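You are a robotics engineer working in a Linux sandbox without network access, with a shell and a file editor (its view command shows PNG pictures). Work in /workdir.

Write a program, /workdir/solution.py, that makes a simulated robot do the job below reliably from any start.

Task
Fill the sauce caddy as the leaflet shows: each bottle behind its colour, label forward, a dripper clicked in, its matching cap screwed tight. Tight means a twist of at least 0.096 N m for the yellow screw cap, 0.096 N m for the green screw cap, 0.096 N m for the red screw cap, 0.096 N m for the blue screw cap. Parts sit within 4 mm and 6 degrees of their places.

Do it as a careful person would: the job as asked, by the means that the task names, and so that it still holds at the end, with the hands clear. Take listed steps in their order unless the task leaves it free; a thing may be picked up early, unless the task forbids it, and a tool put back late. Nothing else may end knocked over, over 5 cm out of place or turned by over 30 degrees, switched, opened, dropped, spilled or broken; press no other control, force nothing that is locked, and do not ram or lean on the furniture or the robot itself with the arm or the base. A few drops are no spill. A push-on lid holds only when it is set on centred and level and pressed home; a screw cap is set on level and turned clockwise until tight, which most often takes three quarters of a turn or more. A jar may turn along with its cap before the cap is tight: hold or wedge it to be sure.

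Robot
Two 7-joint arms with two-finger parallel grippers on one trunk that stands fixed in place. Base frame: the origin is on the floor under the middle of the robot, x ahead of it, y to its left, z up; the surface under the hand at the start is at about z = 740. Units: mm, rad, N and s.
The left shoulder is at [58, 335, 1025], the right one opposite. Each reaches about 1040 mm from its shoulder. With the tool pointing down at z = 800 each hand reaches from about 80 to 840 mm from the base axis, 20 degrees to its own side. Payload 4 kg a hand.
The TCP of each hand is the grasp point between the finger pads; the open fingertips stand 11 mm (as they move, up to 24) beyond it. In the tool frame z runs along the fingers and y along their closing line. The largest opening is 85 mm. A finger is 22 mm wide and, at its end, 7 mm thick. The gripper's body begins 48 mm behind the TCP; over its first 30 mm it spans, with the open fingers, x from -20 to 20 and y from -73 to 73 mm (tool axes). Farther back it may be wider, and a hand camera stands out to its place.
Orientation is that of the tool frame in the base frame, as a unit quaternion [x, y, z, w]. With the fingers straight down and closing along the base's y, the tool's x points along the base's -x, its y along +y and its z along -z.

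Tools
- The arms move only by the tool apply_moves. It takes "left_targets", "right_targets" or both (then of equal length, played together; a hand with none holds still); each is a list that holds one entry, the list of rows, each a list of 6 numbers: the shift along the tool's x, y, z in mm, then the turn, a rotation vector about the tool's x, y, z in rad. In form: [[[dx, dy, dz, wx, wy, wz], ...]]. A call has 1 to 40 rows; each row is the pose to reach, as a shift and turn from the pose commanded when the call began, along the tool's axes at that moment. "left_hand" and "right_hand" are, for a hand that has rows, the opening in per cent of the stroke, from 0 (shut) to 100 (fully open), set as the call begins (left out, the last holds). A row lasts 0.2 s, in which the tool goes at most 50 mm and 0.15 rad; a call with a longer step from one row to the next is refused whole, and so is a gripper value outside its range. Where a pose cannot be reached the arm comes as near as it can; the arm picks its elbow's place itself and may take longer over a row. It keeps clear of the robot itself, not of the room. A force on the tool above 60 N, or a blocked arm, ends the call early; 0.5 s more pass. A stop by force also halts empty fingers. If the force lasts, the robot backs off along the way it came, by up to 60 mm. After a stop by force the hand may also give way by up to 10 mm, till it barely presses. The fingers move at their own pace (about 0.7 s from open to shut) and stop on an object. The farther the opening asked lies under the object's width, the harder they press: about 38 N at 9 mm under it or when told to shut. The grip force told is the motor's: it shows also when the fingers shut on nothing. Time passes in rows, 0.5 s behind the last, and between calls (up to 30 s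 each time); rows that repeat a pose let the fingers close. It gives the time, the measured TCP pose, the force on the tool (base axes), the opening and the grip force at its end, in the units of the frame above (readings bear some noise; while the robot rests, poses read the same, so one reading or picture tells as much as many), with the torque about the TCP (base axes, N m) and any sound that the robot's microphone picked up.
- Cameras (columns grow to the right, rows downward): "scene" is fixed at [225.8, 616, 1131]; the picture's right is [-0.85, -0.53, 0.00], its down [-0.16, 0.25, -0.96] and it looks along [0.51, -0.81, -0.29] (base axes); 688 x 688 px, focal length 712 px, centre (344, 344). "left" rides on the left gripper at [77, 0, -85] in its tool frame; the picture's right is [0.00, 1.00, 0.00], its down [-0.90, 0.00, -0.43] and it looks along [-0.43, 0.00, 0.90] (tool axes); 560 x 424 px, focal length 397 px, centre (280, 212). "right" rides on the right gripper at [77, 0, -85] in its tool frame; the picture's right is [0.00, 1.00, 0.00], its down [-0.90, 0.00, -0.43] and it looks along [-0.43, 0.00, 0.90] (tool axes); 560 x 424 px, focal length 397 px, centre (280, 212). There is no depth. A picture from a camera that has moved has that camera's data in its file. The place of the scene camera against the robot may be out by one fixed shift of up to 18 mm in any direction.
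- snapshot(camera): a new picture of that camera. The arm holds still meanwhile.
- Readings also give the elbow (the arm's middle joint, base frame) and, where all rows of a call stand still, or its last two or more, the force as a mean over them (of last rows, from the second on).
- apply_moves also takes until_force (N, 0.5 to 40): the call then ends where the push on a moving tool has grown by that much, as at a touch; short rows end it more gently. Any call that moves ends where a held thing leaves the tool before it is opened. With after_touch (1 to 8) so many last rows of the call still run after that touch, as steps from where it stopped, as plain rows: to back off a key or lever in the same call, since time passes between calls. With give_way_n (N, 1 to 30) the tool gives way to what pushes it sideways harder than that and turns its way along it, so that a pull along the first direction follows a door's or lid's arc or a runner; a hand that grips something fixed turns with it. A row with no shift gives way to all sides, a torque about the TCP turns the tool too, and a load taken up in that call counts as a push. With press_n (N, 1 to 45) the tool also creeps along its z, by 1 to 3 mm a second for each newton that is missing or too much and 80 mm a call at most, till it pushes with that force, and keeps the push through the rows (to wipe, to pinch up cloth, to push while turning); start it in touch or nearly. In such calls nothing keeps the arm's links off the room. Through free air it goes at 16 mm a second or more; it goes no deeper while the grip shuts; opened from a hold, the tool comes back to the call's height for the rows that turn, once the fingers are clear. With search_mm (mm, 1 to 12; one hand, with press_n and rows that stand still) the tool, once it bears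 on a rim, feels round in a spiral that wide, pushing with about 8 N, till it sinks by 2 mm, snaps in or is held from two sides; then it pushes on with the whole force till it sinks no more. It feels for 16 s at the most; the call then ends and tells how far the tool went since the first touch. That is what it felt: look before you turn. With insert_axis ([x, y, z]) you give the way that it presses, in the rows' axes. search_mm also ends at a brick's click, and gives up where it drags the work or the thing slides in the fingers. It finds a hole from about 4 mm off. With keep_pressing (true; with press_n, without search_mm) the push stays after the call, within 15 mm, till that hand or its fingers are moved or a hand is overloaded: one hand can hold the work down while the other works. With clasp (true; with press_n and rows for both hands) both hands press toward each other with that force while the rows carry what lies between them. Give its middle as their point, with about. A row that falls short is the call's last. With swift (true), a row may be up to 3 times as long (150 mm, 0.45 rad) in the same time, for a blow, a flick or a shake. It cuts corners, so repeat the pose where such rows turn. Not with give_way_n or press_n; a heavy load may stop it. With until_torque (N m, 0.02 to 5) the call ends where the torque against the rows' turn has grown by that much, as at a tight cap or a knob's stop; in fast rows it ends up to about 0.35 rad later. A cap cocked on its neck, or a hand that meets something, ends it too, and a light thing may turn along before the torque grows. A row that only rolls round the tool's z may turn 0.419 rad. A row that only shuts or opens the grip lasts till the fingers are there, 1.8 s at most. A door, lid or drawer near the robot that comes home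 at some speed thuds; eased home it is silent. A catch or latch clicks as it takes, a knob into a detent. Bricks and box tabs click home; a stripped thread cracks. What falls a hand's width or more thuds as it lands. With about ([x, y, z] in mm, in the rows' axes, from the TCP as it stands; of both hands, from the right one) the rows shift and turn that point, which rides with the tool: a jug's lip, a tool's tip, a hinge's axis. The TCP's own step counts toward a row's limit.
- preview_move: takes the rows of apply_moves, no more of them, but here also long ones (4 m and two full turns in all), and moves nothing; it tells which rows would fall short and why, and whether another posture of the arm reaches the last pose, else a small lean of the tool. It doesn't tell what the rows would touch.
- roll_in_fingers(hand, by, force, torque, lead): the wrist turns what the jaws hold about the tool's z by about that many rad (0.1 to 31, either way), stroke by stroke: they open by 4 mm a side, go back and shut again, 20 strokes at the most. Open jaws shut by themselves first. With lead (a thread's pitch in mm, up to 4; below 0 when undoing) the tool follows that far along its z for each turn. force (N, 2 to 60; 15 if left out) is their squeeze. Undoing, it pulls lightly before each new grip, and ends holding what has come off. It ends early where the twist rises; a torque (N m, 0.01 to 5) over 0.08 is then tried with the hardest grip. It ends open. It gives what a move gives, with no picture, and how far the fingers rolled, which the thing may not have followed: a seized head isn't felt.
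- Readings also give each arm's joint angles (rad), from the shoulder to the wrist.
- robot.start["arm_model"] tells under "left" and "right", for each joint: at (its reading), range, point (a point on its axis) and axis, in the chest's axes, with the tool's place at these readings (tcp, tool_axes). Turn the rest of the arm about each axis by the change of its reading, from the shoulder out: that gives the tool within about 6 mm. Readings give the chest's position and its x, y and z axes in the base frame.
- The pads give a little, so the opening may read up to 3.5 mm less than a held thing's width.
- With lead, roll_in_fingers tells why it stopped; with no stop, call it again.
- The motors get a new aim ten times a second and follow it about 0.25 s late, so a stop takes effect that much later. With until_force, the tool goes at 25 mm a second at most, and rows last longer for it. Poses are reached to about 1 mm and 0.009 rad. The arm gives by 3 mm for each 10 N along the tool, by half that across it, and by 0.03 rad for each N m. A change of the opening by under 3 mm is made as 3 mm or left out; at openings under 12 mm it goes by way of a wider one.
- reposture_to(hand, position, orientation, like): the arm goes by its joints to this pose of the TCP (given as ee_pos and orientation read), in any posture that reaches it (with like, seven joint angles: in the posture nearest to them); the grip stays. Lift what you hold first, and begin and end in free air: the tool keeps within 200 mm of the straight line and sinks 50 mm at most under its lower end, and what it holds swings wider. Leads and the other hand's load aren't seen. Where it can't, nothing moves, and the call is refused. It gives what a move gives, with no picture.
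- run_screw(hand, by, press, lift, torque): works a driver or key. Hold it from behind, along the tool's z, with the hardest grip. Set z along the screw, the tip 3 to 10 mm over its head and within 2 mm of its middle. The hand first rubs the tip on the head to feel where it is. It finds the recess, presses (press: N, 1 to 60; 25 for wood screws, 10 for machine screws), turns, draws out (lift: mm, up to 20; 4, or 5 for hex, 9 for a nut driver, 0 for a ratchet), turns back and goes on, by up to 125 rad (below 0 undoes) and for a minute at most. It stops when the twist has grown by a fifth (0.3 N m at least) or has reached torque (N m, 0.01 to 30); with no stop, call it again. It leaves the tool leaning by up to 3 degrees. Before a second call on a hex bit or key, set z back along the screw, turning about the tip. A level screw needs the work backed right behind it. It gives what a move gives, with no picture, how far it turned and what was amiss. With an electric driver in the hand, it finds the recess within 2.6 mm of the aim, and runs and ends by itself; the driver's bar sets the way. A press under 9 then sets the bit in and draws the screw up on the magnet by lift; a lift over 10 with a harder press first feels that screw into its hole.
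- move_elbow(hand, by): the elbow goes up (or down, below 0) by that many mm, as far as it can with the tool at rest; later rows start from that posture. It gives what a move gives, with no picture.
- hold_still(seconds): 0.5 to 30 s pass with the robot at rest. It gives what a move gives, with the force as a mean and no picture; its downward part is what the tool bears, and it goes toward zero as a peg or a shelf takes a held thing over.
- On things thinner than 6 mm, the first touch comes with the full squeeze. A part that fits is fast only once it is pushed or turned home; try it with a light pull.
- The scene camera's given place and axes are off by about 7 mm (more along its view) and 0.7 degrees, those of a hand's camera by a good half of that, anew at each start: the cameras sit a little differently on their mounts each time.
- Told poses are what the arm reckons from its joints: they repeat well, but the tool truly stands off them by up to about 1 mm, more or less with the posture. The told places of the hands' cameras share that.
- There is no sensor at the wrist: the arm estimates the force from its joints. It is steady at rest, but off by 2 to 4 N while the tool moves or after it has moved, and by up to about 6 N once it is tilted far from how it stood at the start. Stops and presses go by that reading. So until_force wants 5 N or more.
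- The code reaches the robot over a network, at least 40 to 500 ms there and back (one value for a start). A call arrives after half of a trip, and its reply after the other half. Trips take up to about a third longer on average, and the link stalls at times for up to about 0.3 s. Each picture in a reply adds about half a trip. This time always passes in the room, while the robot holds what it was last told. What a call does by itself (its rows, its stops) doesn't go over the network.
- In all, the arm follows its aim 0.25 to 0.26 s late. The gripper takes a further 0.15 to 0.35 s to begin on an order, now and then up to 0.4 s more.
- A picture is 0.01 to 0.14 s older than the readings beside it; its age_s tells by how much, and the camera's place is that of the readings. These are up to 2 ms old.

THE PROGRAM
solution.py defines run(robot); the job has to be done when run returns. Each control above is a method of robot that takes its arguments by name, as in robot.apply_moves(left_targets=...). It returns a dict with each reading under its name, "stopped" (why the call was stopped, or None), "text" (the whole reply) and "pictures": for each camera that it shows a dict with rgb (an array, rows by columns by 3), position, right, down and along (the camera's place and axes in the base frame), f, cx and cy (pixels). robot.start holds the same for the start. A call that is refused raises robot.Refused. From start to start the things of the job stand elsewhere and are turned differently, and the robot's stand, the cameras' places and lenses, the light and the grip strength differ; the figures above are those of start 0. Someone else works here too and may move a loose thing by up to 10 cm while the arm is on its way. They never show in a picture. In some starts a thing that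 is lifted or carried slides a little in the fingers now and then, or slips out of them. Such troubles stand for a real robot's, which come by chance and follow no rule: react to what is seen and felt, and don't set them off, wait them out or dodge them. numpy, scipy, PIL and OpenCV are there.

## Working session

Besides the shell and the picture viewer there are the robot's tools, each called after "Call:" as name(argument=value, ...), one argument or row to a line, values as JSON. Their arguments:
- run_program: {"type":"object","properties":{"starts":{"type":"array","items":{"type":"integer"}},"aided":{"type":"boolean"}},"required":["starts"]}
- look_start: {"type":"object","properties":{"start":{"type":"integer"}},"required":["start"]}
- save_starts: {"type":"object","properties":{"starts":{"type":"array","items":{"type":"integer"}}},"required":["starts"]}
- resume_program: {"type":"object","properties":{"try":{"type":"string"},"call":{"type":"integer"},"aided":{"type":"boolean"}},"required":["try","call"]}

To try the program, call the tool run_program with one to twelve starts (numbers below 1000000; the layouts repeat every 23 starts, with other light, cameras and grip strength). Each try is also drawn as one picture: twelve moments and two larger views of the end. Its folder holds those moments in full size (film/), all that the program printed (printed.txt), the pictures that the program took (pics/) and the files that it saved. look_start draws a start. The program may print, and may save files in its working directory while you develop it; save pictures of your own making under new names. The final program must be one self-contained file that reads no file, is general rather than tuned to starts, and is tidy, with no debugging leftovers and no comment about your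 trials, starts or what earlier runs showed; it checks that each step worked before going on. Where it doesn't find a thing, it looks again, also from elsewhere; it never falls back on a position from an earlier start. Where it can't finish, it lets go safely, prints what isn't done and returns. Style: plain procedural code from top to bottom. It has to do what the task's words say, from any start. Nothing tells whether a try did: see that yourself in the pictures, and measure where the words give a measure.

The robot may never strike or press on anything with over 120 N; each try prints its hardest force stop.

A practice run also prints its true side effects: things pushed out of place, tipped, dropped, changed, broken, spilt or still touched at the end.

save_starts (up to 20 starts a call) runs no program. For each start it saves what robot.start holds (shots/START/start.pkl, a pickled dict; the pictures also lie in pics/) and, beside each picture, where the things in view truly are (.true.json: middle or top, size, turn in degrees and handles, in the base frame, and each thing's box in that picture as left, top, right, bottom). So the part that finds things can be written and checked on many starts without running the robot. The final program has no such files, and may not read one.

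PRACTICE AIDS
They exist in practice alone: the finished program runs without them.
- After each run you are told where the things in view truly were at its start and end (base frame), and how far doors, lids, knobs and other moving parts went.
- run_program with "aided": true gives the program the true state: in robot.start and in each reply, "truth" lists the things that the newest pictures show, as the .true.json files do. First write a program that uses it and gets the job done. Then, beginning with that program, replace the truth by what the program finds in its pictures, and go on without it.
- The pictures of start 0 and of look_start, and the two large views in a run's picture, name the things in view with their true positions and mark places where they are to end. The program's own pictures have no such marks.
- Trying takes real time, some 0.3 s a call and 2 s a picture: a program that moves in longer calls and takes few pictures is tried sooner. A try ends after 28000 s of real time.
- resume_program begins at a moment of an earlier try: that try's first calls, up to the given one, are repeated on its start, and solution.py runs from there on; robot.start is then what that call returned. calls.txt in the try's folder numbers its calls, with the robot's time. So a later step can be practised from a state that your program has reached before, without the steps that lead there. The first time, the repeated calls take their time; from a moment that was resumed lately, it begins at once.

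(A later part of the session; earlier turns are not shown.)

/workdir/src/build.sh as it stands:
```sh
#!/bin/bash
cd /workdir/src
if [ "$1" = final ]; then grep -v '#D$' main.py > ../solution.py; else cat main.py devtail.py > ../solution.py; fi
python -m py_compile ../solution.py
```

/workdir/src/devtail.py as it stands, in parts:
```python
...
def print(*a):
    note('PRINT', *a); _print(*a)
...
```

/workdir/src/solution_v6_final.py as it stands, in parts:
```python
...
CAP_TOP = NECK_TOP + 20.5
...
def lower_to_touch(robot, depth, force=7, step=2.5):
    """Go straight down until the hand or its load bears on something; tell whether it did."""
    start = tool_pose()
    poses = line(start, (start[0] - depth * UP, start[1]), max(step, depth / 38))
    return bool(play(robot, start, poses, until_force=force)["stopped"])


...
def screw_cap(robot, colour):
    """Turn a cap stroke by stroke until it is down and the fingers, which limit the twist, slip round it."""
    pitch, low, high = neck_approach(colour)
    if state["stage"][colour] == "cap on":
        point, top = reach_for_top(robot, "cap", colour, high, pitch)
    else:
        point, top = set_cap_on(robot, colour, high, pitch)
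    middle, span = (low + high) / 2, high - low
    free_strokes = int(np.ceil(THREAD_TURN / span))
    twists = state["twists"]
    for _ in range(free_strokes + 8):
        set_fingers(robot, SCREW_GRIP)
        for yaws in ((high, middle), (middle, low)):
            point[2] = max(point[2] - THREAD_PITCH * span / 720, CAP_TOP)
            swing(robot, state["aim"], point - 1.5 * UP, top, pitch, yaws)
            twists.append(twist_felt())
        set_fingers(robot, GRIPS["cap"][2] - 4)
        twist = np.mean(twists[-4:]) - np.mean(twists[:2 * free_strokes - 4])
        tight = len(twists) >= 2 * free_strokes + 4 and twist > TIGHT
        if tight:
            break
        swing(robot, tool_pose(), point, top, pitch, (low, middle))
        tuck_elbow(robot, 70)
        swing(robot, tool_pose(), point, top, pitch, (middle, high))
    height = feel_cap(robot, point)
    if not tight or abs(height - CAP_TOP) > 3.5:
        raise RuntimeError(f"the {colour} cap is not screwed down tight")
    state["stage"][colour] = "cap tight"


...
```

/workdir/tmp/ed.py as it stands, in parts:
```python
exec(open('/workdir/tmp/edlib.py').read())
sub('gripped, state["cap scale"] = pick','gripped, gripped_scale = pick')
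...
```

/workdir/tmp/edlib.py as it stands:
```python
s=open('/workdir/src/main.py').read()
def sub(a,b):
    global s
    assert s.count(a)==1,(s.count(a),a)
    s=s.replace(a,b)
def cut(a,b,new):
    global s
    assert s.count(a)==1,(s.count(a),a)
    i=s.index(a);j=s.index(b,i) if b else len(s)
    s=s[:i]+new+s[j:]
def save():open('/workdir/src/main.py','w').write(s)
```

```bash
cd /workdir; grep -n "note(" src/main.py | tail -8; for d in runs/025*; do echo $d; grep -i -E "felt|height|tight|screw" $d/notes.txt | cut -c1-200 | head -6; done; grep -n "def feel_cap" -A 12 runs/025_start113/solution.py;  grep -n "FINGERTIP =" runs/025_start113/solution.py
```

```text
912:    note("aside", best)  #D
927:            note("room", room)  #D
975:    note("pick", kind, known, yaw, options[yaw])  #D
1016:        note("press", depth, tool_pose()[0] - start[0], reply["right_ft_force"], state["clicked"])  #D
1032:    note("dripper top", top)  #D
1067:    note("cap front", cap_front(carried, top), cap_front(gripped, top))  #D
1117:        note("stroke", len(twists) // 2 * span, np.array(twists[-2:]), tool_pose()[0] + tool_pose()[1] @ top - point, state["reply"]["right_ft_force"], state["reply"]["right_finger_force"])  #D
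1127:    note("cap done", colour, len(twists) // 2, free_strokes, twist, pitch, height, truth(colour + " screw"))  #D
runs/025_start104
826/84 PRINT Done: four bottles are in their pockets, with drippers clicked in and caps tight.
runs/025_start107
882/88 PRINT Done: four bottles are in their pockets, with drippers clicked in and caps tight.
runs/025_start110
889/92 PRINT Done: four bottles are in their pockets, with drippers clicked in and caps tight.
runs/025_start113
902/93 PRINT Done: four bottles are in their pockets, with drippers clicked in and caps tight.
runs/025_start119
955/108 PRINT Done: four bottles are in their pockets, with drippers clicked in and caps tight.
runs/025_start122
847/88 PRINT Done: four bottles are in their pockets, with drippers clicked in and caps tight.
1089:def feel_cap(robot, point):
1090-    """Lift the hand off the cap whose top is near a point, and feel that top's height with the shut fingertips."""
1091-    tcp, tool = tool_pose()
1092-    corner = tool @ FINGERTIP
1093-    move(robot, at_height(tcp, point[2] + 12 - corner[2]), step=15)
1094-    move(robot, point + 12 * UP - corner, width=0)
1095-    lower_to_touch(robot, 20)
1096-    height = (tool_pose()[0] + corner)[2]
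1097-    move(robot, tool_pose()[0] + 15 * UP, step=15, width=GRIPS["cap"][2])
1098-    return height
1099-
1100-
1101-def screw_cap(robot, colour):
22:FINGERTIP = [-11, 0, 24]
```

```bash
cd /workdir; for d in runs/025*; do echo $d; grep -E "cap done" $d/notes.txt | cut -c1-200 | head -6; done; grep -h -B2 -A1 "w0.0" runs/025_start113/moves.txt | cut -c1-200 | head -30
```

```text
runs/025_start104
452/69 cap done yellow 15 13 0.282 42 145.976 (((764.000 141.000 869.000) 30.000 0))
576/74 cap done green 13 11 0.296 42 145.783 (((764.000 73.000 869.000) 19.000 0))
701/79 cap done red 13 11 0.178 42 145.717 (((766.000 5.000 869.000) 53.000 0))
825/84 cap done blue 13 11 0.225 42 145.421 (((766.000 -64.000 869.000) 54.000 0))
runs/025_start107
499/73 cap done yellow 17 15 0.383 45 146.061 (((798.000 134.000 869.000) 37.000 0))
630/78 cap done green 14 12 0.262 42 146.143 (((791.000 66.000 869.000) 53.000 0))
755/83 cap done red 13 11 0.310 42 146.000 (((785.000 -2.000 869.000) 31.000 0))
881/88 cap done blue 13 11 0.413 42 146.147 (((778.000 -70.000 869.000) 22.000 0))
runs/025_start110
505/77 cap done yellow 14 12 0.298 42 145.447 (((791.000 123.000 869.000) 66.000 0))
629/82 cap done green 13 11 0.304 42 145.541 (((796.000 55.000 869.000) 42.000 0))
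755/87 cap done red 13 11 0.119 42 145.425 (((800.000 -12.000 869.000) 52.000 0))
888/92 cap done blue 14 11 0.125 42 145.362 (((805.000 -80.000 869.000) 17.000 0))
runs/025_start113
480/69 cap done yellow 17 15 0.308 45 149.114 (((803.000 129.000 869.000) 16.000 0))
612/74 cap done green 14 12 0.371 42 148.993 (((798.000 61.000 869.000) 25.000 0))
739/79 cap done red 13 11 0.293 42 148.355 (((794.000 -7.000 869.000) 56.000 0))
901/93 cap done blue 13 11 0.381 42 147.985 (((789.000 -75.000 869.000) -15.000 0))
runs/025_start119
485/73 cap done yellow 14 12 0.489 42 145.564 (((785.000 133.000 869.000) 51.000 0))
646/87 cap done green 13 11 0.269 42 145.538 (((798.000 66.000 869.000) 62.000 0))
774/92 cap done red 13 11 0.164 42 145.453 (((810.000 -1.000 869.000) 24.000 0))
954/108 cap done blue 13 11 0.357 42 145.455 (((823.000 -68.000 869.000) 17.000 0))
runs/025_start122
461/73 cap done yellow 13 11 0.380 42 146.366 (((782.000 113.000 869.000) 48.000 0))
598/78 cap done green 13 11 0.188 42 146.417 (((794.000 47.000 869.000) 55.000 0))
723/83 cap done red 13 11 0.269 42 146.578 (((807.000 -20.000 869.000) 24.000 0))
846/88 cap done blue 13 11 0.257 42 146.667 (((818.000 -87.000 869.000) 55.000 0))
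476 apply t608.4 [798.4, 128.1, 891.8] F[-3.8, -1.5, -0.9] T[0.36, -0.51, 0.0] w38.0 0.0 J[1.019, 1.433, 1.604, 0.641, -1.176, 0.983, -0.485] E[288.9, 18.9, 1075.9]  
477 apply t609.9 [798.5, 127.9, 925.1] F[-3.4, -3.1, -0.8] T[0.42, -0.4, 0.31] w38.0 0.1 J[1.002, 1.384, 1.604, 0.595, -1.147, 1.031, -0.494] E[293.1, 13.0, 1095.9]  
478 apply t610.9 [795.3, 129.3, 925.3] F[-3.3, -3.9, -1.6] T[0.66, -0.63, 0.32] w0.0 28.9 J[1.014, 1.384, 1.602, 0.613, -1.145, 1.026, -0.489] E[289.0, 15.9, 1096.9]  
479 apply t613.0 [794.6, 129.0, 915.9] F[-5.0, -4.3, 0.3] T[0.56, -0.62, 0.53] w0.0 25.8 J[1.021, 1.403, 1.627, 0.63, -1.18, 1.021, -0.48] E[288.1, 17.9, 1089.1] stopped in row 7 (right hand): the for
480 apply t614.4 [795.4, 128.9, 930.8] F[-3.9, -3.5, -0.7] T[0.53, -0.41, 0.37] w42.0 0.0 J[1.011, 1.382, 1.627, 0.602, -1.166, 1.045, -0.489] E[291.1, 15.1, 1098.0]  
--
608 apply t809.2 [793.6, 61.2, 891.3] F[-4.3, -2.5, -1.5] T[0.48, -0.77, 0.39] w38.4 0.0 J[0.986, 1.436, 1.669, 0.635, -1.127, 1.14, -0.675] E[301.1, 11.8, 1075.0]  
609 apply t810.6 [793.9, 61.7, 926.0] F[-4.6, -2.0, -0.1] T[0.33, -0.43, 0.23] w38.4 0.1 J[0.963, 1.384, 1.667, 0.576, -1.098, 1.192, -0.688] E[306.9, 3.2, 1096.9]  
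610 apply t812.1 [792.2, 62.0, 925.0] F[-3.7, -1.2, -1.5] T[0.28, -0.52, 0.32] w0.0 25.7 J[0.972, 1.386, 1.667, 0.59, -1.096, 1.189, -0.682] E[304.0, 4.9, 1095.9]  
611 apply t814.2 [792.1, 61.7, 916.2] F[-3.2, -2.2, 0.3] T[0.3, -0.41, 0.32] w0.0 26.0 J[0.984, 1.408, 1.696, 0.618, -1.134, 1.175, -0.672] E[300.9, 9.8, 1087.1] stopped in row 8 (right hand): the for
612 apply t815.7 [791.6, 62.0, 931.0] F[-3.2, -1.7, -1.9] T[0.2, -0.68, 0.07] w42.0 0.0 J[0.963, 1.382, 1.695, 0.571, -1.119, 1.211, -0.684] E[307.1, 3.1, 1097.0]  
--
735 apply t1007.0 [791.7, -6.5, 894.2] F[-3.4, -2.9, -1.2] T[0.32, -0.5, 0.45] w38.4 0.0 J[1.025, 1.421, 1.651, 0.883, -1.161, 1.077, -0.524] E[286.8, 20.0, 1082.2]  
736 apply t1008.4 [790.1, -6.9, 923.4] F[-2.4, -2.9, -0.2] T[0.4, -0.37, 0.09] w38.4 0.0 J[1.016, 1.377, 1.66, 0.85, -1.126, 1.119, -0.538] E[289.1, 15.0, 1099.2]  
737 apply t1009.4 [787.6, -4.5, 925.8] F[-3.4, -2.7, -1.2] T[0.31, -0.6, 0.34] w0.0 25.7 J[1.021, 1.374, 1.66, 0.852, -1.122, 1.122, -0.541] E[286.8, 17.0, 1101.1]  
738 apply t1011.5 [787.7, -4.9, 915.6] F[-4.4, -1.9, -0.1] T[0.43, -0.65, 0.29] w0.0 25.4 J[1.025, 1.384, 1.644, 0.864, -1.117, 1.103, -0.541] E[286.1, 17.9, 1097.0] stopped in row 8 (right hand): the
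739 apply t1012.5 [787.4, -4.5, 930.7] F[-4.8, -2.8, -0.1] T[0.36, -0.62, 0.14] w42.0 0.0 J[1.019, 1.361, 1.648, 0.846, -1.103, 1.124, -0.545] E[287.1, 14.9, 1105.9]  
--
897 apply t1241.3 [785.6, -74.2, 893.2] F[-2.9, -1.9, -0.4] T[0.39, -0.35, 0.14] w38.4 0.0 J[1.049, 1.375, 1.581, 1.14, -1.206, 0.948, -0.291] E[277.1, 23.0, 1100.0]  
898 apply t1242.6 [784.3, -74.0, 924.1] F[-2.2, -3.3, -1.4] T[0.46, -0.36, 0.36] w38.4 0.1 J[1.044, 1.332, 1.599, 1.107, -1.161, 0.991, -0.314] E[276.9, 19.0, 1118.9]  
899 apply t1244.1 [782.9, -73.3, 924.7] F[-3.5, -3.4, -0.9] T[0.55, -0.43, 0.36] w0.0 25.9 J[1.047, 1.33, 1.599, 1.112, -1.159, 0.991, -0.314] E[275.0, 18.9, 1118.9]  
900 apply t1246.2 [782.9, -73.8, 915.2] F[-4.0, -1.7, 0.7] T[0.1, -0.36, 0.27] w0.0 25.5 J[1.054, 1.34, 1.583, 1.129, -1.162, 0.962, -0.312] E[273.0, 22.0, 1115.0] stopped in row 8 (right hand): the f
901 apply t1247.2 [782.5, -73.1, 929.5] F[-2.3, -3.2, -0.3] T[0.57, -0.31, 0.19] w42.0 0.0 J[1.047, 1.318, 1.592, 1.103, -1.136, 0.993, -0.323] E[275.1, 18.2, 1124.1]  
```

```bash
cd /workdir; for d in runs/025*; do echo $d; grep -h "w0.0" $d/moves.txt | grep stopped | cut -c1-75; grep -i -m2 -E "level|calib" $d/notes.txt | cut -c1-220; done; grep -n "note(" src/main.py | head -8; python - <<'EOF'
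import json,glob
for f in sorted(glob.glob('runs/026_start207/pics/*.json'))[:3]: print(f, open(f).read()[:400])
EOF
```

```text
runs/025_start104
451 apply t696.4 [755.1, 142.1, 912.9] F[-0.3, 0.9, -1.3] T[-0.16, -0.36, -
575 apply t915.1 [757.6, 73.7, 912.7] F[-0.8, 1.1, -1.0] T[-0.18, -0.37, 0.
700 apply t1133.4 [756.5, 6.3, 912.6] F[-1.1, 1.4, -0.4] T[-0.18, -0.15, -0
824 apply t1351.7 [757.5, -62.0, 912.3] F[-0.7, 1.7, -0.3] T[-0.32, -0.33, 
33/8 calibrate 8 [-4.32  4.04 -7.42] [0.13 0.25 0.12] [757.01  39.4   37.7    0.88] 0.210 0.071
runs/025_start107
498 apply t655.3 [788.1, 133.7, 911.3] F[0.5, -0.9, -0.4] T[0.03, -0.17, -0
629 apply t860.0 [783.7, 66.5, 911.8] F[-0.6, -1.0, 0.0] T[-0.16, -0.09, -0
754 apply t1057.1 [777.2, 0.3, 911.7] F[0.3, -1.2, -0.2] T[-0.02, -0.06, 0.
880 apply t1257.5 [769.7, -67.7, 911.8] F[-1.5, -1.7, -0.1] T[-0.04, -0.55,
31/8 calibrate 9 [-1.89  3.53  5.11] [ 0.33  0.07 -0.12] [781.02  32.76  36.5   -5.48] 0.365 0.093
runs/025_start110
504 apply t722.3 [782.4, 125.4, 911.6] F[-0.2, 1.1, -1.3] T[-0.16, -0.15, -
628 apply t920.6 [787.2, 57.2, 911.7] F[1.2, 1.4, 0.2] T[-0.32, 0.17, -0.14
754 apply t1126.0 [791.8, -11.4, 911.5] F[1.0, -0.1, 0.7] T[-0.08, 0.17, 0.
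887 apply t1348.3 [797.4, -79.4, 911.5] F[0.7, 1.1, 0.3] T[-0.05, 0.06, -0.
32/8 calibrate 9 [-0.97 -0.3   5.91] [-0.1  -0.25 -0.17] [790.2   20.83  36.96   3.87] 0.287 0.074
runs/025_start113
479 apply t613.0 [794.6, 129.0, 915.9] F[-5.0, -4.3, 0.3] T[0.56, -0.62, 0.
611 apply t814.2 [792.1, 61.7, 916.2] F[-3.2, -2.2, 0.3] T[0.3, -0.41, 0.32
738 apply t1011.5 [787.7, -4.9, 915.6] F[-4.4, -1.9, -0.1] T[0.43, -0.65, 0
900 apply t1246.2 [782.9, -73.8, 915.2] F[-4.0, -1.7, 0.7] T[0.1, -0.36, 0.
33/8 calibrate 9 [ 1.72 -1.72  0.01] [-0.1  -0.45 -0.06] [790.22  26.08  38.04  -3.8 ] 0.385 0.146
runs/025_start119
484 apply t751.3 [777.4, 133.6, 911.6] F[-1.7, 0.2, 3.5] T[-0.14, -0.21, 0.
645 apply t1021.6 [789.8, 66.8, 911.5] F[-1.2, 0.1, 2.1] T[-0.36, -0.45, 0.
773 apply t1239.6 [802.1, -0.0, 911.4] F[-1.6, 0.5, 3.2] T[-0.18, -0.31, 0.
953 apply t1536.5 [814.3, -66.4, 911.4] F[-0.1, 0.7, 2.1] T[-0.22, -0.44, 0
33/8 calibrate 8 [1.96 1.2  4.31] [-0.11 -0.29  0.49] [796.41  31.06  36.78  10.58] 0.216 0.066
804/97 PRINT Trying again: the blue cap has slid in the fingers and may not be level
runs/025_start122
460 apply t627.6 [772.3, 116.1, 911.3] F[-0.9, 0.0, 1.9] T[0.07, -0.17, 0.1
597 apply t845.6 [785.8, 48.3, 911.4] F[-1.1, 0.6, 1.1] T[0.02, -0.08, 0.1]
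722 apply t1047.8 [798.8, -19.4, 911.5] F[-0.6, -0.1, -0.4] T[0.09, -0.11, 
845 apply t1241.6 [811.4, -85.8, 911.6] F[-1.4, -0.5, 1.2] T[0.2, -0.16, 0.
33/8 calibrate 9 [-4.11  3.05  4.03] [ 0.4   0.24 -0.31] [793.67  11.65  35.76  10.71] 0.413 0.058
258:    if swivel < 25 or bend < 0.35: note("ELBOW OUT", swivel, bend)  #D
303:    note("settle", tool_pose()[0] - tcp, np.degrees(Rotation.from_matrix(tool_pose()[1] @ tool.T).as_rotvec()))  #D
310:    note("into", state["held"]["kind"], touched, tool_pose()[0] - tcp, tool_pose()[0], state["reply"]["right_ft_force"])  #D
381:    note(list(state["reply"]))  #D
549:    note("spot", z, [(int(p[0]), int(p[1]), round(float(s), 2)) for s, p in sorted(zip(score[peaks], grid[peaks].tolist()), reverse=True)[:8]])  #D
561:    note("small", state["caps"], state["drippers"])  #D
567:    note("caddy score", score)  #D
585:    note("find caddy", state["caddy"], found[best][2], misses[pockets, colours])  #D
runs/026_start207/pics/000_left.json {"position": [424.3, 213.6, 1099.6], "right": [0.0001, 1.0, 0.0005], "down": [0.9027, -0.0003, 0.4303], "along": [0.4303, 0.0004, -0.9027], "f": 396.7, "cx": 280.0, "cy": 212.0, "age_s": 0.05}
runs/026_start207/pics/000_right.json {"position": [399.8, -259.0, 1141.4], "right": [-0.0004, 1.0, 0.0028], "down": [0.9034, -0.0008, 0.4288], "along": [0.4288, 0.0027, -0.9034], "f": 396.7, "cx": 280.0, "cy": 212.0, "age_s": 0.028}
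runs/026_start207/pics/000_scene.json {"position": [65.6, 492.4, 1130.5], "right": [-0.6197, -0.7848, 0.0], "down": [-0.2645, 0.2089, -0.9415], "along": [0.7389, -0.5835, -0.3371], "f": 945.1, "cx": 344.0, "cy": 344.0, "age_s": 0.046}
```

View /workdir/runs/028_start207/film.png

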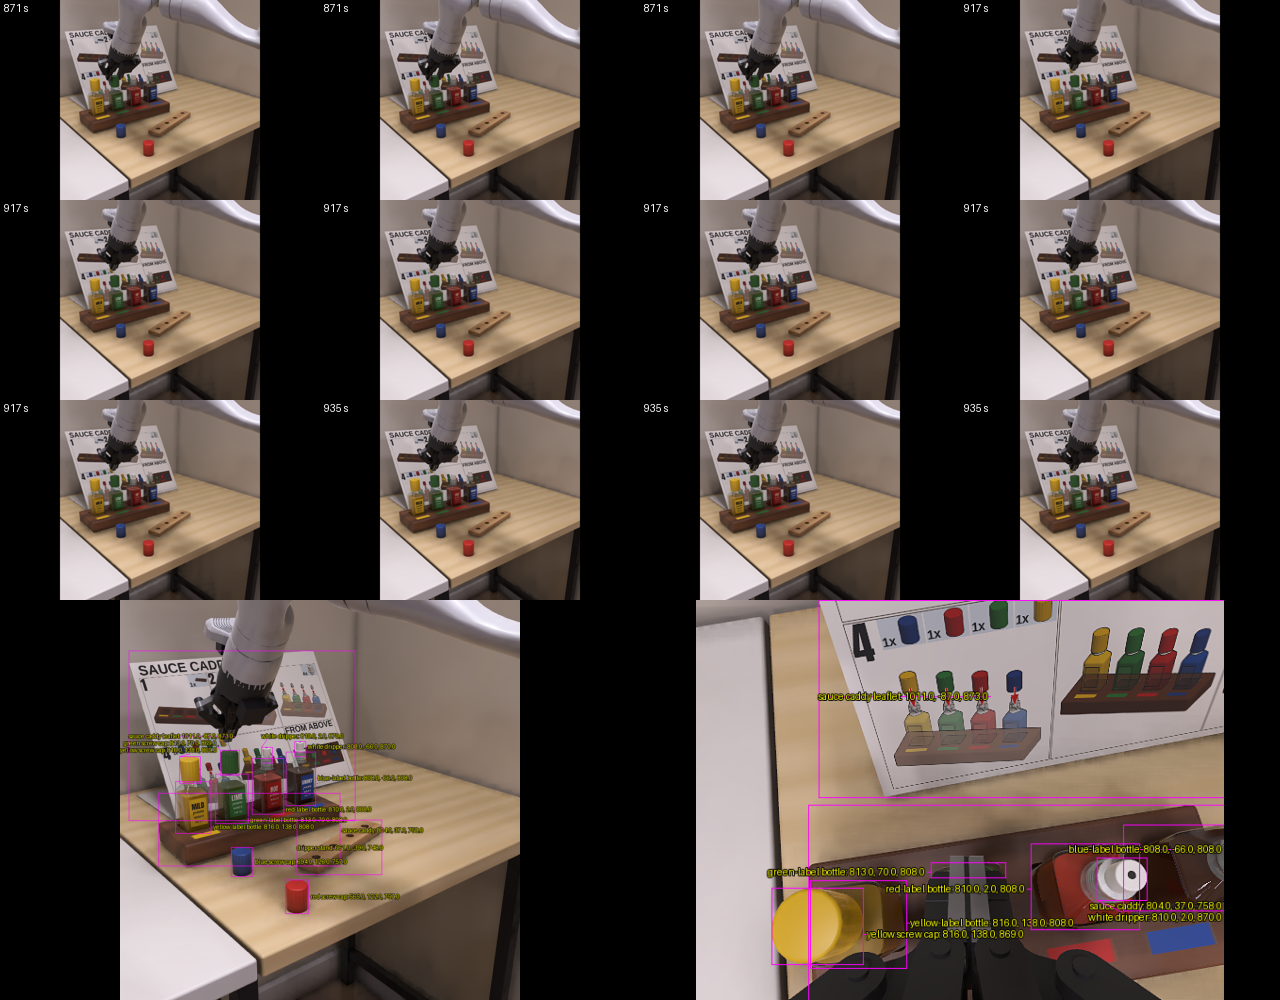

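```bash
cd /workdir; for d in runs/025*; do echo $d; grep -E "into|cap done" $d/notes.txt | cut -c1-110 ; done 2>&1 | head -130
```

```text
runs/025_start104
87/22 into bottle True [-0.55  0.12  0.6 ] [757.8  73.6  87.7] (-1.200 0.200 -1.500)
116/29 into bottle True [ 0.32 -0.14  0.37] [758.9   5.4  87.4] (-1.200 2.200 -1.600)
150/36 into bottle True [ 0.14 -0.53  0.13] [756.8 141.   87. ] (-2.500 0.400 0.500)
180/43 into bottle True [ 0.07 -0.56 -0.14] [759.1 -63.1  87.1] (-1.000 1.800 -0.600)
213/49 into dripper True [-0.09  0.32 -0.14] [756.8 137.7 155.6] (-2.200 1.700 0.700)
244/54 into dripper True [ 0.31  0.27 -0.14] [757.4  71.6 156.4] (-1.100 0.500 0.100)
275/59 into dripper True [0.55 0.78 0.23] [758.3   2.7 156. ] (-1.600 0.900 -0.300)
307/64 into dripper True [ 0.12 -0.37  0.13] [759.6 -66.2 156.5] (-1.400 1.700 -0.300)
343/69 into cap True [ 0.37 -0.56  8.47] [760.2 134.8 164.8] (-0.500 1.800 0.700)
346/69 into cap True [-0.67  0.41  1.07] [758.9 135.4 157.4] (0.600 1.900 -0.300)
452/69 cap done yellow 15 13 0.282 42 145.976 (((764.000 141.000 869.000) 30.000 0))
484/74 into cap True [-0.26  0.71  0.83] [760.7  68.3 156.8] (1.100 0.700 0.600)
576/74 cap done green 13 11 0.296 42 145.783 (((764.000 73.000 869.000) 19.000 0))
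609/79 into cap True [0.51 0.18 0.81] [761.4  -0.6 157.3] (-0.100 1.700 1.600)
701/79 cap done red 13 11 0.178 42 145.717 (((766.000 5.000 869.000) 53.000 0))
733/84 into cap True [0.   0.04 0.81] [762.5 -68.3 156.7] (-1.100 1.100 -0.800)
825/84 cap done blue 13 11 0.225 42 145.421 (((766.000 -64.000 869.000) 54.000 0))
runs/025_start107
86/22 into bottle True [-0.57  0.07  0.43] [785.9  66.   87.8] (0.000 0.200 -1.100)
108/25 into neck True [0.82 0.75 0.2 ] [ 644.9 -190.2  124.2] (0.600 0.100 -1.300)
143/33 into bottle True [-0.07  0.08 24.27] [778.9  -2.1 111. ] (-0.800 0.600 -4.100)
146/33 into bottle True [ 0.42  0.4  -0.13] [778.6  -1.7  86.6] (0.400 -0.100 -1.300)
177/40 into bottle True [-0.32 -0.01  0.24] [772.4 -69.5  87.5] (0.500 -0.200 -1.500)
213/47 into bottle True [-0.13  0.26 -0.15] [791.5 134.6  87.1] (0.500 -0.500 -1.000)
246/53 into dripper True [ 0.44  0.71 -0.06] [792.7 131.4 156.2] (1.400 0.100 0.300)
278/58 into dripper True [ 0.48 -0.11 -0.25] [785.2  62.7 155.7] (1.000 0.300 -0.800)
310/63 into dripper True [0.23 0.4  0.07] [778.2  -4.2 155.4] (-0.100 0.500 -1.300)
343/68 into dripper True [ 0.45 -0.51 -0.19] [771.2 -72.5 155.6] (-0.400 0.200 0.100)
379/73 into cap True [ 0.09 -0.45  0.48] [794.  128.8 156.5] (0.400 0.100 -1.400)
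499/73 cap done yellow 17 15 0.383 45 146.061 (((798.000 134.000 869.000) 37.000 0))
531/78 into cap True [-0.86  0.77  1.03] [786.5  61.1 156.9] (-0.100 0.300 -1.700)
630/78 cap done green 14 12 0.262 42 146.143 (((791.000 66.000 869.000) 53.000 0))
663/83 into cap True [0.54 0.2  0.53] [780.7  -7.2 157.3] (0.400 0.400 0.000)
755/83 cap done red 13 11 0.310 42 146.000 (((785.000 -2.000 869.000) 31.000 0))
789/88 into cap True [0.02 0.03 1.  ] [773.8 -74.7 156.3] (0.300 0.000 0.400)
881/88 cap done blue 13 11 0.413 42 146.147 (((778.000 -70.000 869.000) 22.000 0))
runs/025_start110
86/22 into bottle True [-1.22  0.7  24.24] [798.   -80.2  112.14] (-1.700 -0.100 -3.600)
89/22 into bottle True [-0.22  0.26 24.94] [798.2  -80.7  112.84] (0.300 -0.200 -3.400)
92/22 into bottle True [ 0.4   0.21 27.64] [800.5  -81.4  115.54] (-0.200 0.700 -0.500)
95/22 into bottle True [-0.41 -0.47 24.54] [798.6  -80.   112.44] (1.000 0.900 -3.600)
98/22 into bottle True [0.37 0.84 2.94] [798.7  -81.4   90.84] (-0.100 0.400 -0.200)
129/29 into bottle True [-0.66  0.44  5.97] [789.3   55.3   93.04] (0.300 0.000 -0.700)
151/32 into neck True [ 0.74 -0.74  0.14] [ 684.8  -211.6   124.14] (1.500 1.000 -0.800)
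184/40 into bottle True [0.38 0.05 0.31] [794.6  -13.    87.24] (1.200 0.500 -0.400)
207/43 into neck True [ 0.49 -0.47 -0.06] [ 724.7  -268.9   123.94] (1.100 0.200 -0.400)
247/51 into bottle True [ 0.12 -0.17 -0.06] [784.5  122.7   87.54] (0.100 0.400 -0.500)
279/57 into dripper True [-0.11 -0.11  0.21] [786.3  120.9  155.84] (0.900 0.200 1.100)
309/62 into dripper True [0.11 0.34 0.01] [789.    52.8  155.74] (0.300 -0.800 0.200)
341/67 into dripper True [ 0.71  0.23 -0.5 ] [794.8  -15.8  156.14] (0.600 0.200 1.100)
373/72 into dripper True [ 0.24 -0.01 -0.31] [798.6  -84.   155.24] (0.400 -0.500 -0.200)
406/77 into cap True [ 0.29 -0.14  0.45] [786.6  117.8  156.64] (1.100 0.000 -0.700)
505/77 cap done yellow 14 12 0.298 42 145.447 (((791.000 123.000 869.000) 66.000 0))
537/82 into cap True [ 0.28 -0.73  0.47] [792.3   50.3  156.04] (1.400 -1.600 -0.400)
629/82 cap done green 13 11 0.304 42 145.541 (((796.000 55.000 869.000) 42.000 0))
663/87 into cap True [ 0.55 -0.14  0.75] [797.3  -17.8  157.04] (1.000 -1.400 -1.500)
755/87 cap done red 13 11 0.119 42 145.425 (((800.000 -12.000 869.000) 52.000 0))
789/92 into cap True [-0.35 -0.14  0.55] [801.3  -86.3  156.84] (-0.500 -0.200 -0.200)
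888/92 cap done blue 14 11 0.125 42 145.362 (((805.000 -80.000 869.000) 17.000 0))
runs/025_start113
87/22 into bottle True [0.11 0.29 3.41] [793.6   60.9   89.76] (-3.700 -2.900 0.600)
116/29 into bottle True [-0.51  0.62  1.7 ] [789.    -7.7   88.96] (-4.900 -2.600 -0.600)
145/36 into bottle True [-0.12  0.55  1.45] [784.1  -76.    89.66] (-5.400 -3.400 0.200)
181/43 into bottle True [-0.36 -0.12  2.07] [797.8  128.5   89.36] (-5.900 -1.100 -0.700)
214/49 into dripper True [ 0.56 -0.34  1.05] [798.6  124.1  158.06] (-3.800 -3.100 1.200)
246/54 into dripper True [ 1.06 -0.21  0.96] [794.7   57.6  157.66] (-3.700 -3.400 0.200)
279/59 into dripper True [ 0.34 -0.26  0.87] [789.5  -10.3  157.16] (-5.000 -3.500 0.400)
312/64 into dripper True [-0.12  0.03  0.49] [784.1  -78.3  157.06] (-2.800 -3.700 1.100)
348/69 into cap True [0.03 0.44 9.64] [800.5  124.6  165.96] (-3.300 -2.400 1.900)
351/69 into cap True [0.02 0.28 9.54] [800.2  124.1  165.86] (-1.900 -3.900 0.500)
354/69 into cap True [ 0.3  -0.05 10.64] [801.4  124.2  166.96] (-3.200 -3.500 0.100)
357/69 into cap True [ 0.17 -0.31  9.44] [800.   124.3  165.76] (-3.300 -4.800 -0.400)
360/69 into cap True [0.43 0.71 2.14] [801.1  124.   158.46] (-4.600 -1.900 0.800)
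480/69 cap done yellow 17 15 0.308 45 149.114 (((803.000 129.000 869.000) 16.000 0))
513/74 into cap True [ 0.4  -0.36  2.34] [796.2   55.2  158.56] (-2.500 -2.200 0.400)
612/74 cap done green 14 12 0.371 42 148.993 (((798.000 61.000 869.000) 25.000 0))
644/79 into cap True [ 0.43 -0.26  7.29] [792.1  -11.8  164.16] (-3.300 -4.000 0.800)
647/79 into cap True [ 0.02 -0.01  0.39] [791.4  -11.9  157.26] (-3.400 -2.800 -0.400)
739/79 cap done red 13 11 0.293 42 148.355 (((794.000 -7.000 869.000) 56.000 0))
809/93 into cap True [-0.02 -0.15  1.48] [786.3  -80.5  157.16] (-3.200 -3.200 0.400)
901/93 cap done blue 13 11 0.381 42 147.985 (((789.000 -75.000 869.000) -15.000 0))
runs/025_start119
89/22 into bottle True [-0.27 -0.24 -0.32] [791.    64.5   86.52] (-1.000 -1.000 1.300)
120/29 into bottle True [ 0.38  0.58 29.2 ] [816.2  -68.8  116.62] (-2.600 0.900 1.500)
123/29 into bottle True [-0.43  0.53  4.7 ] [814.6  -69.    92.12] (-1.700 1.400 1.500)
154/36 into bottle True [ 0.74  0.33 -0.  ] [804.9   -1.7   86.52] (-2.000 0.400 1.000)
176/39 into neck True [ 0.38  0.26 -0.18] [ 764.4  -269.3   123.82] (-1.200 -0.800 1.200)
216/47 into bottle True [ 0.21  0.19 -0.09] [779.3  131.8   86.92] (-2.000 -0.500 1.100)
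248/53 into dripper True [ 0.52 -0.1  -0.2 ] [779.6  129.1  155.52] (-2.000 0.400 1.700)
280/58 into dripper True [ 0.51  0.02 -0.54] [792.1   62.1  155.72] (-1.200 -0.800 1.900)
311/63 into dripper True [ 0.39 -0.58 -0.25] [804.2   -5.   155.92] (-0.600 0.400 2.500)
344/68 into dripper True [ 0.94 -0.21 -0.43] [817.   -71.2  156.22] (-2.500 0.100 1.000)
383/73 into cap True [ 0.39 -0.73  7.27] [782.7  126.5  164.32] (-1.500 0.700 0.100)
386/73 into cap True [-0.12  0.08  0.27] [782.   126.9  157.32] (-1.500 0.200 1.100)
485/73 cap done yellow 14 12 0.489 42 145.564 (((785.000 133.000 869.000) 51.000 0))
554/87 into cap True [0.34 0.07 0.38] [795.2   60.8  156.72] (-1.600 0.700 1.600)
646/87 cap done green 13 11 0.269 42 145.538 (((798.000 66.000 869.000) 62.000 0))
679/92 into cap True [0.69 0.64 7.76] [808.3   -5.1  163.52] (-0.600 -0.400 -0.100)
682/92 into cap True [-0.31 -0.16  0.46] [807.1   -6.3  156.22] (0.100 -0.700 0.700)
774/92 cap done red 13 11 0.164 42 145.453 (((810.000 -1.000 869.000) 24.000 0))
812/97 into cap True [ 0.6 -0.1 -0.1] [543.4   -2.8   37.62] (-0.400 -0.900 1.200)
864/108 into cap True [-0.4  -0.34  0.2 ] [819.4  -72.8  156.52] (-0.600 0.900 0.800)
954/108 cap done blue 13 11 0.357 42 145.455 (((823.000 -68.000 869.000) 17.000 0))
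runs/025_start122
87/22 into bottle True [ 0.15 -0.12 -0.26] [788.6   45.    87.24] (-1.800 -1.100 -1.600)
115/29 into bottle True [-0.34 -0.42 -0.02] [800.8  -22.4   87.04] (-2.000 -0.300 1.600)
136/32 into neck True [-0.02  1.12  0.34] [ 704.   -229.4   124.34] (-1.000 -0.900 -0.800)
174/40 into bottle True [-0.53  0.04 -0.07] [775.9  112.3   87.24] (-2.300 -0.200 0.300)
206/47 into bottle True [-0.04 -0.31  0.16] [813.9  -88.9   87.34] (-1.600 0.300 -0.500)
239/53 into dripper True [ 0.22 -0.29 -0.38] [776.2  110.2  155.84] (-2.000 0.100 1.200)
271/58 into dripper True [ 0.22 -0.66 -0.29] [789.3   42.5  155.94] (-3.100 -0.500 1.100)
302/63 into dripper True [ 0.78 -0.11 -0.27] [802.1  -24.5  156.04] (-4.400 0.000 0.500)
333/68 into dripper True [ 0.09 -0.65 -0.4 ] [814.1  -91.3  156.54] (-1.700 -0.600 2.000)
369/73 into cap True [ 0.56 -0.32  0.63] [779.2  109.7  157.24] (-0.800 1.200 1.900)
461/73 cap done yellow 13 11 0.380 42 146.366 (((782.000 113.000 869.000) 48.000 0))
494/78 into cap True [0.12 0.25 7.9 ] [791.5   41.3  163.64] (-1.000 2.000 1.600)
497/78 into cap True [0.12 0.56 7.9 ] [791.3   41.2  163.64] (-2.200 1.000 2.000)
500/78 into cap True [-0.37  0.11  9.6 ] [791.6   41.4  165.34] (-1.300 1.100 0.700)
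503/78 into cap True [-0.55 -0.22  9.7 ] [790.1   41.1  165.44] (-1.500 1.300 0.800)
506/78 into cap True [-0.29 -0.25  0.3 ] [791.5   40.   156.04] (-2.200 1.600 2.600)
598/78 cap done green 13 11 0.188 42 146.417 (((794.000 47.000 869.000) 55.000 0))
631/83 into cap True [ 0.21 -0.81  0.43] [804.9  -25.3  156.64] (-1.300 0.200 -0.200)
723/83 cap done red 13 11 0.269 42 146.578 (((807.000 -20.000 869.000) 24.000 0))
756/88 into cap True [-0.21  0.07  8.23] [816.2  -91.7  164.64] (0.100 1.600 1.500)
759/88 into cap True [ 0.09 -0.33  0.43] [816.3  -92.5  156.84] (-0.600 2.100 1.200)
846/88 cap done blue 13 11 0.257 42 146.667 (((818.000 -87.000 869.000) 55.000 0))
```

```bash
cd /workdir; for f in runs/0{1[5-9],2}*/printed.txt; do d=$(basename $(dirname $f)); grep -H -E "Trying|slid|Not done|While|Nothing" $f | sed "s#runs/##; s#/printed.txt##" ; done 2>/dev/null | cut -c1-150 | uniq -c; ls runs | wc -l
```

```text
      1 015_start2:Trying again: the cap is not between the fingers
      1 015_start3:Trying again: the green cap has slid in the fingers and may not be level
      1 016_start11:Trying again: the red cap has slid in the fingers and may not be level
      1 016_start4:Trying again: the yellow cap did not go onto its neck
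      6 016_start6:Trying again: the yellow cap has slid in the fingers and may not be level
      1 016_start6:Not done: the yellow bottle got no further than 'dripper in'.
      1 016_start7:Trying again: the blue cap has slid in the fingers and may not be level
     10 016_start9:Trying again: the yellow bottle is not where it was
      1 016_start9:Not done: the yellow bottle got no further than 'loose'.
      1 017_start0:Trying again: the arm was stopped: stopped in row 4 (right hand): the arm was blocked (upper arm on something outside); the commanded pose 
      1 017_start0:While lifting the hand clear: the arm was stopped: stopped in row 2 (right hand): the arm was blocked (upper arm on something outside); the
      1 017_start0:Trying again: the arm was stopped: stopped in row 9 (right hand): the arm was blocked (upper arm on something outside); the commanded pose 
      1 017_start0:While putting the part back: the arm was stopped: stopped in row 1 (right hand): the arm was blocked (upper arm on something outside); the 
      1 017_start0:While lifting the hand clear: the arm was stopped: stopped in row 3 (right hand): the arm was blocked (upper arm on something outside); the
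     11 017_start0:Trying again: no bottle was found
      1 017_start0:Not done: the red bottle got no further than 'loose'.
      1 017_start16:Trying again: the bottle slipped out of the fingers
      1 017_start16:Trying again: the red cap has slid in the fingers and may not be level
      1 017_start17:Trying again: the cap is not between the fingers
      1 017_start6:Trying again: the neck slipped out of the fingers
      1 017_start6:Trying again: the blue cap has slid in the fingers and may not be level
      2 019_start19:Trying again: the green cap has slid in the fingers and may not be level
      1 019_start20:Trying again: the yellow cap has slid in the fingers and may not be level
      2 019_start22:Trying again: the blue cap has slid in the fingers and may not be level
      1 019_start25:Trying again: the yellow cap has slid in the fingers and may not be level
      1 021_start0:Trying again: the dripper did not click into the blue bottle
      3 021_start0:Trying again: TEST
      1 022_start102:Trying again: the bottle slipped out of the fingers
      1 022_start104:Trying again: the cap is not between the fingers
      1 022_start106:Trying again: the cap is not between the fingers
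      1 022_start107:Trying again: the blue cap has slid in the fingers and may not be level
      1 022_start109:Trying again: the bottle slipped out of the fingers
      1 022_start109:Trying again: the blue cap has slid in the fingers and may not be level
      1 022_start110:Trying again: the bottle slipped out of the fingers
     15 022_start110:Trying again: no bottle was found
      1 022_start110:Not done: the yellow bottle got no further than 'loose'.
      1 022_start111:Trying again: the red cap has slid in the fingers and may not be level
      4 024_start113:Trying again: the green cap is not screwed down tight
      8 024_start113:Trying again: the red cap is not screwed down tight
      1 024_start113:Not done: the red bottle got no further than 'cap on'.
      1 024_start116:Trying again: the yellow cap has slid in the fingers and may not be level
      1 024_start117:The green bottle slid in the fingers or did not go into its pocket; taking it anew.
      1 024_start117:Trying again: the green cap has slid in the fingers and may not be level
      2 024_start119:Trying again: the red cap has slid in the fingers and may not be level
      1 024_start119:Trying again: the blue cap has slid in the fingers and may not be level
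      1 024_start122:Trying again: the cap is not between the fingers
      1 025_start113:Trying again: the cap is not between the fingers
      1 025_start119:Trying again: the cap is not between the fingers
      1 025_start119:Trying again: the blue cap has slid in the fingers and may not be level
      1 026_start203:Trying again: the blue cap has slid in the fingers and may not be level
      1 026_start206:Trying again: the cap is not between the fingers
      1 026_start206:Trying again: the arm fell short of its aim
      1 026_start207:Trying again: the arm fell short of its aim
      1 026_start210:Trying again: the arm fell short of its aim
97
```

```bash
cd /workdir; python - <<'EOF'
exec(open('/workdir/tmp/edlib.py').read())
sub("    lower_to_touch(robot, 20)\n    height","    lower_to_touch(robot, 32)\n    height")
sub("abs(height - CAP_TOP) > 3.5","abs(height - CAP_TOP) > 4")
save()
EOF
src/build.sh final; cp solution.py src/solution_v7_final.py; diff src/solution_v6_final.py solution.py
```

```text
1067c1067
<     lower_to_touch(robot, 20)
---
>     lower_to_touch(robot, 32)
1098c1098
<     if not tight or abs(height - CAP_TOP) > 3.5:
---
>     if not tight or abs(height - CAP_TOP) > 4:
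```

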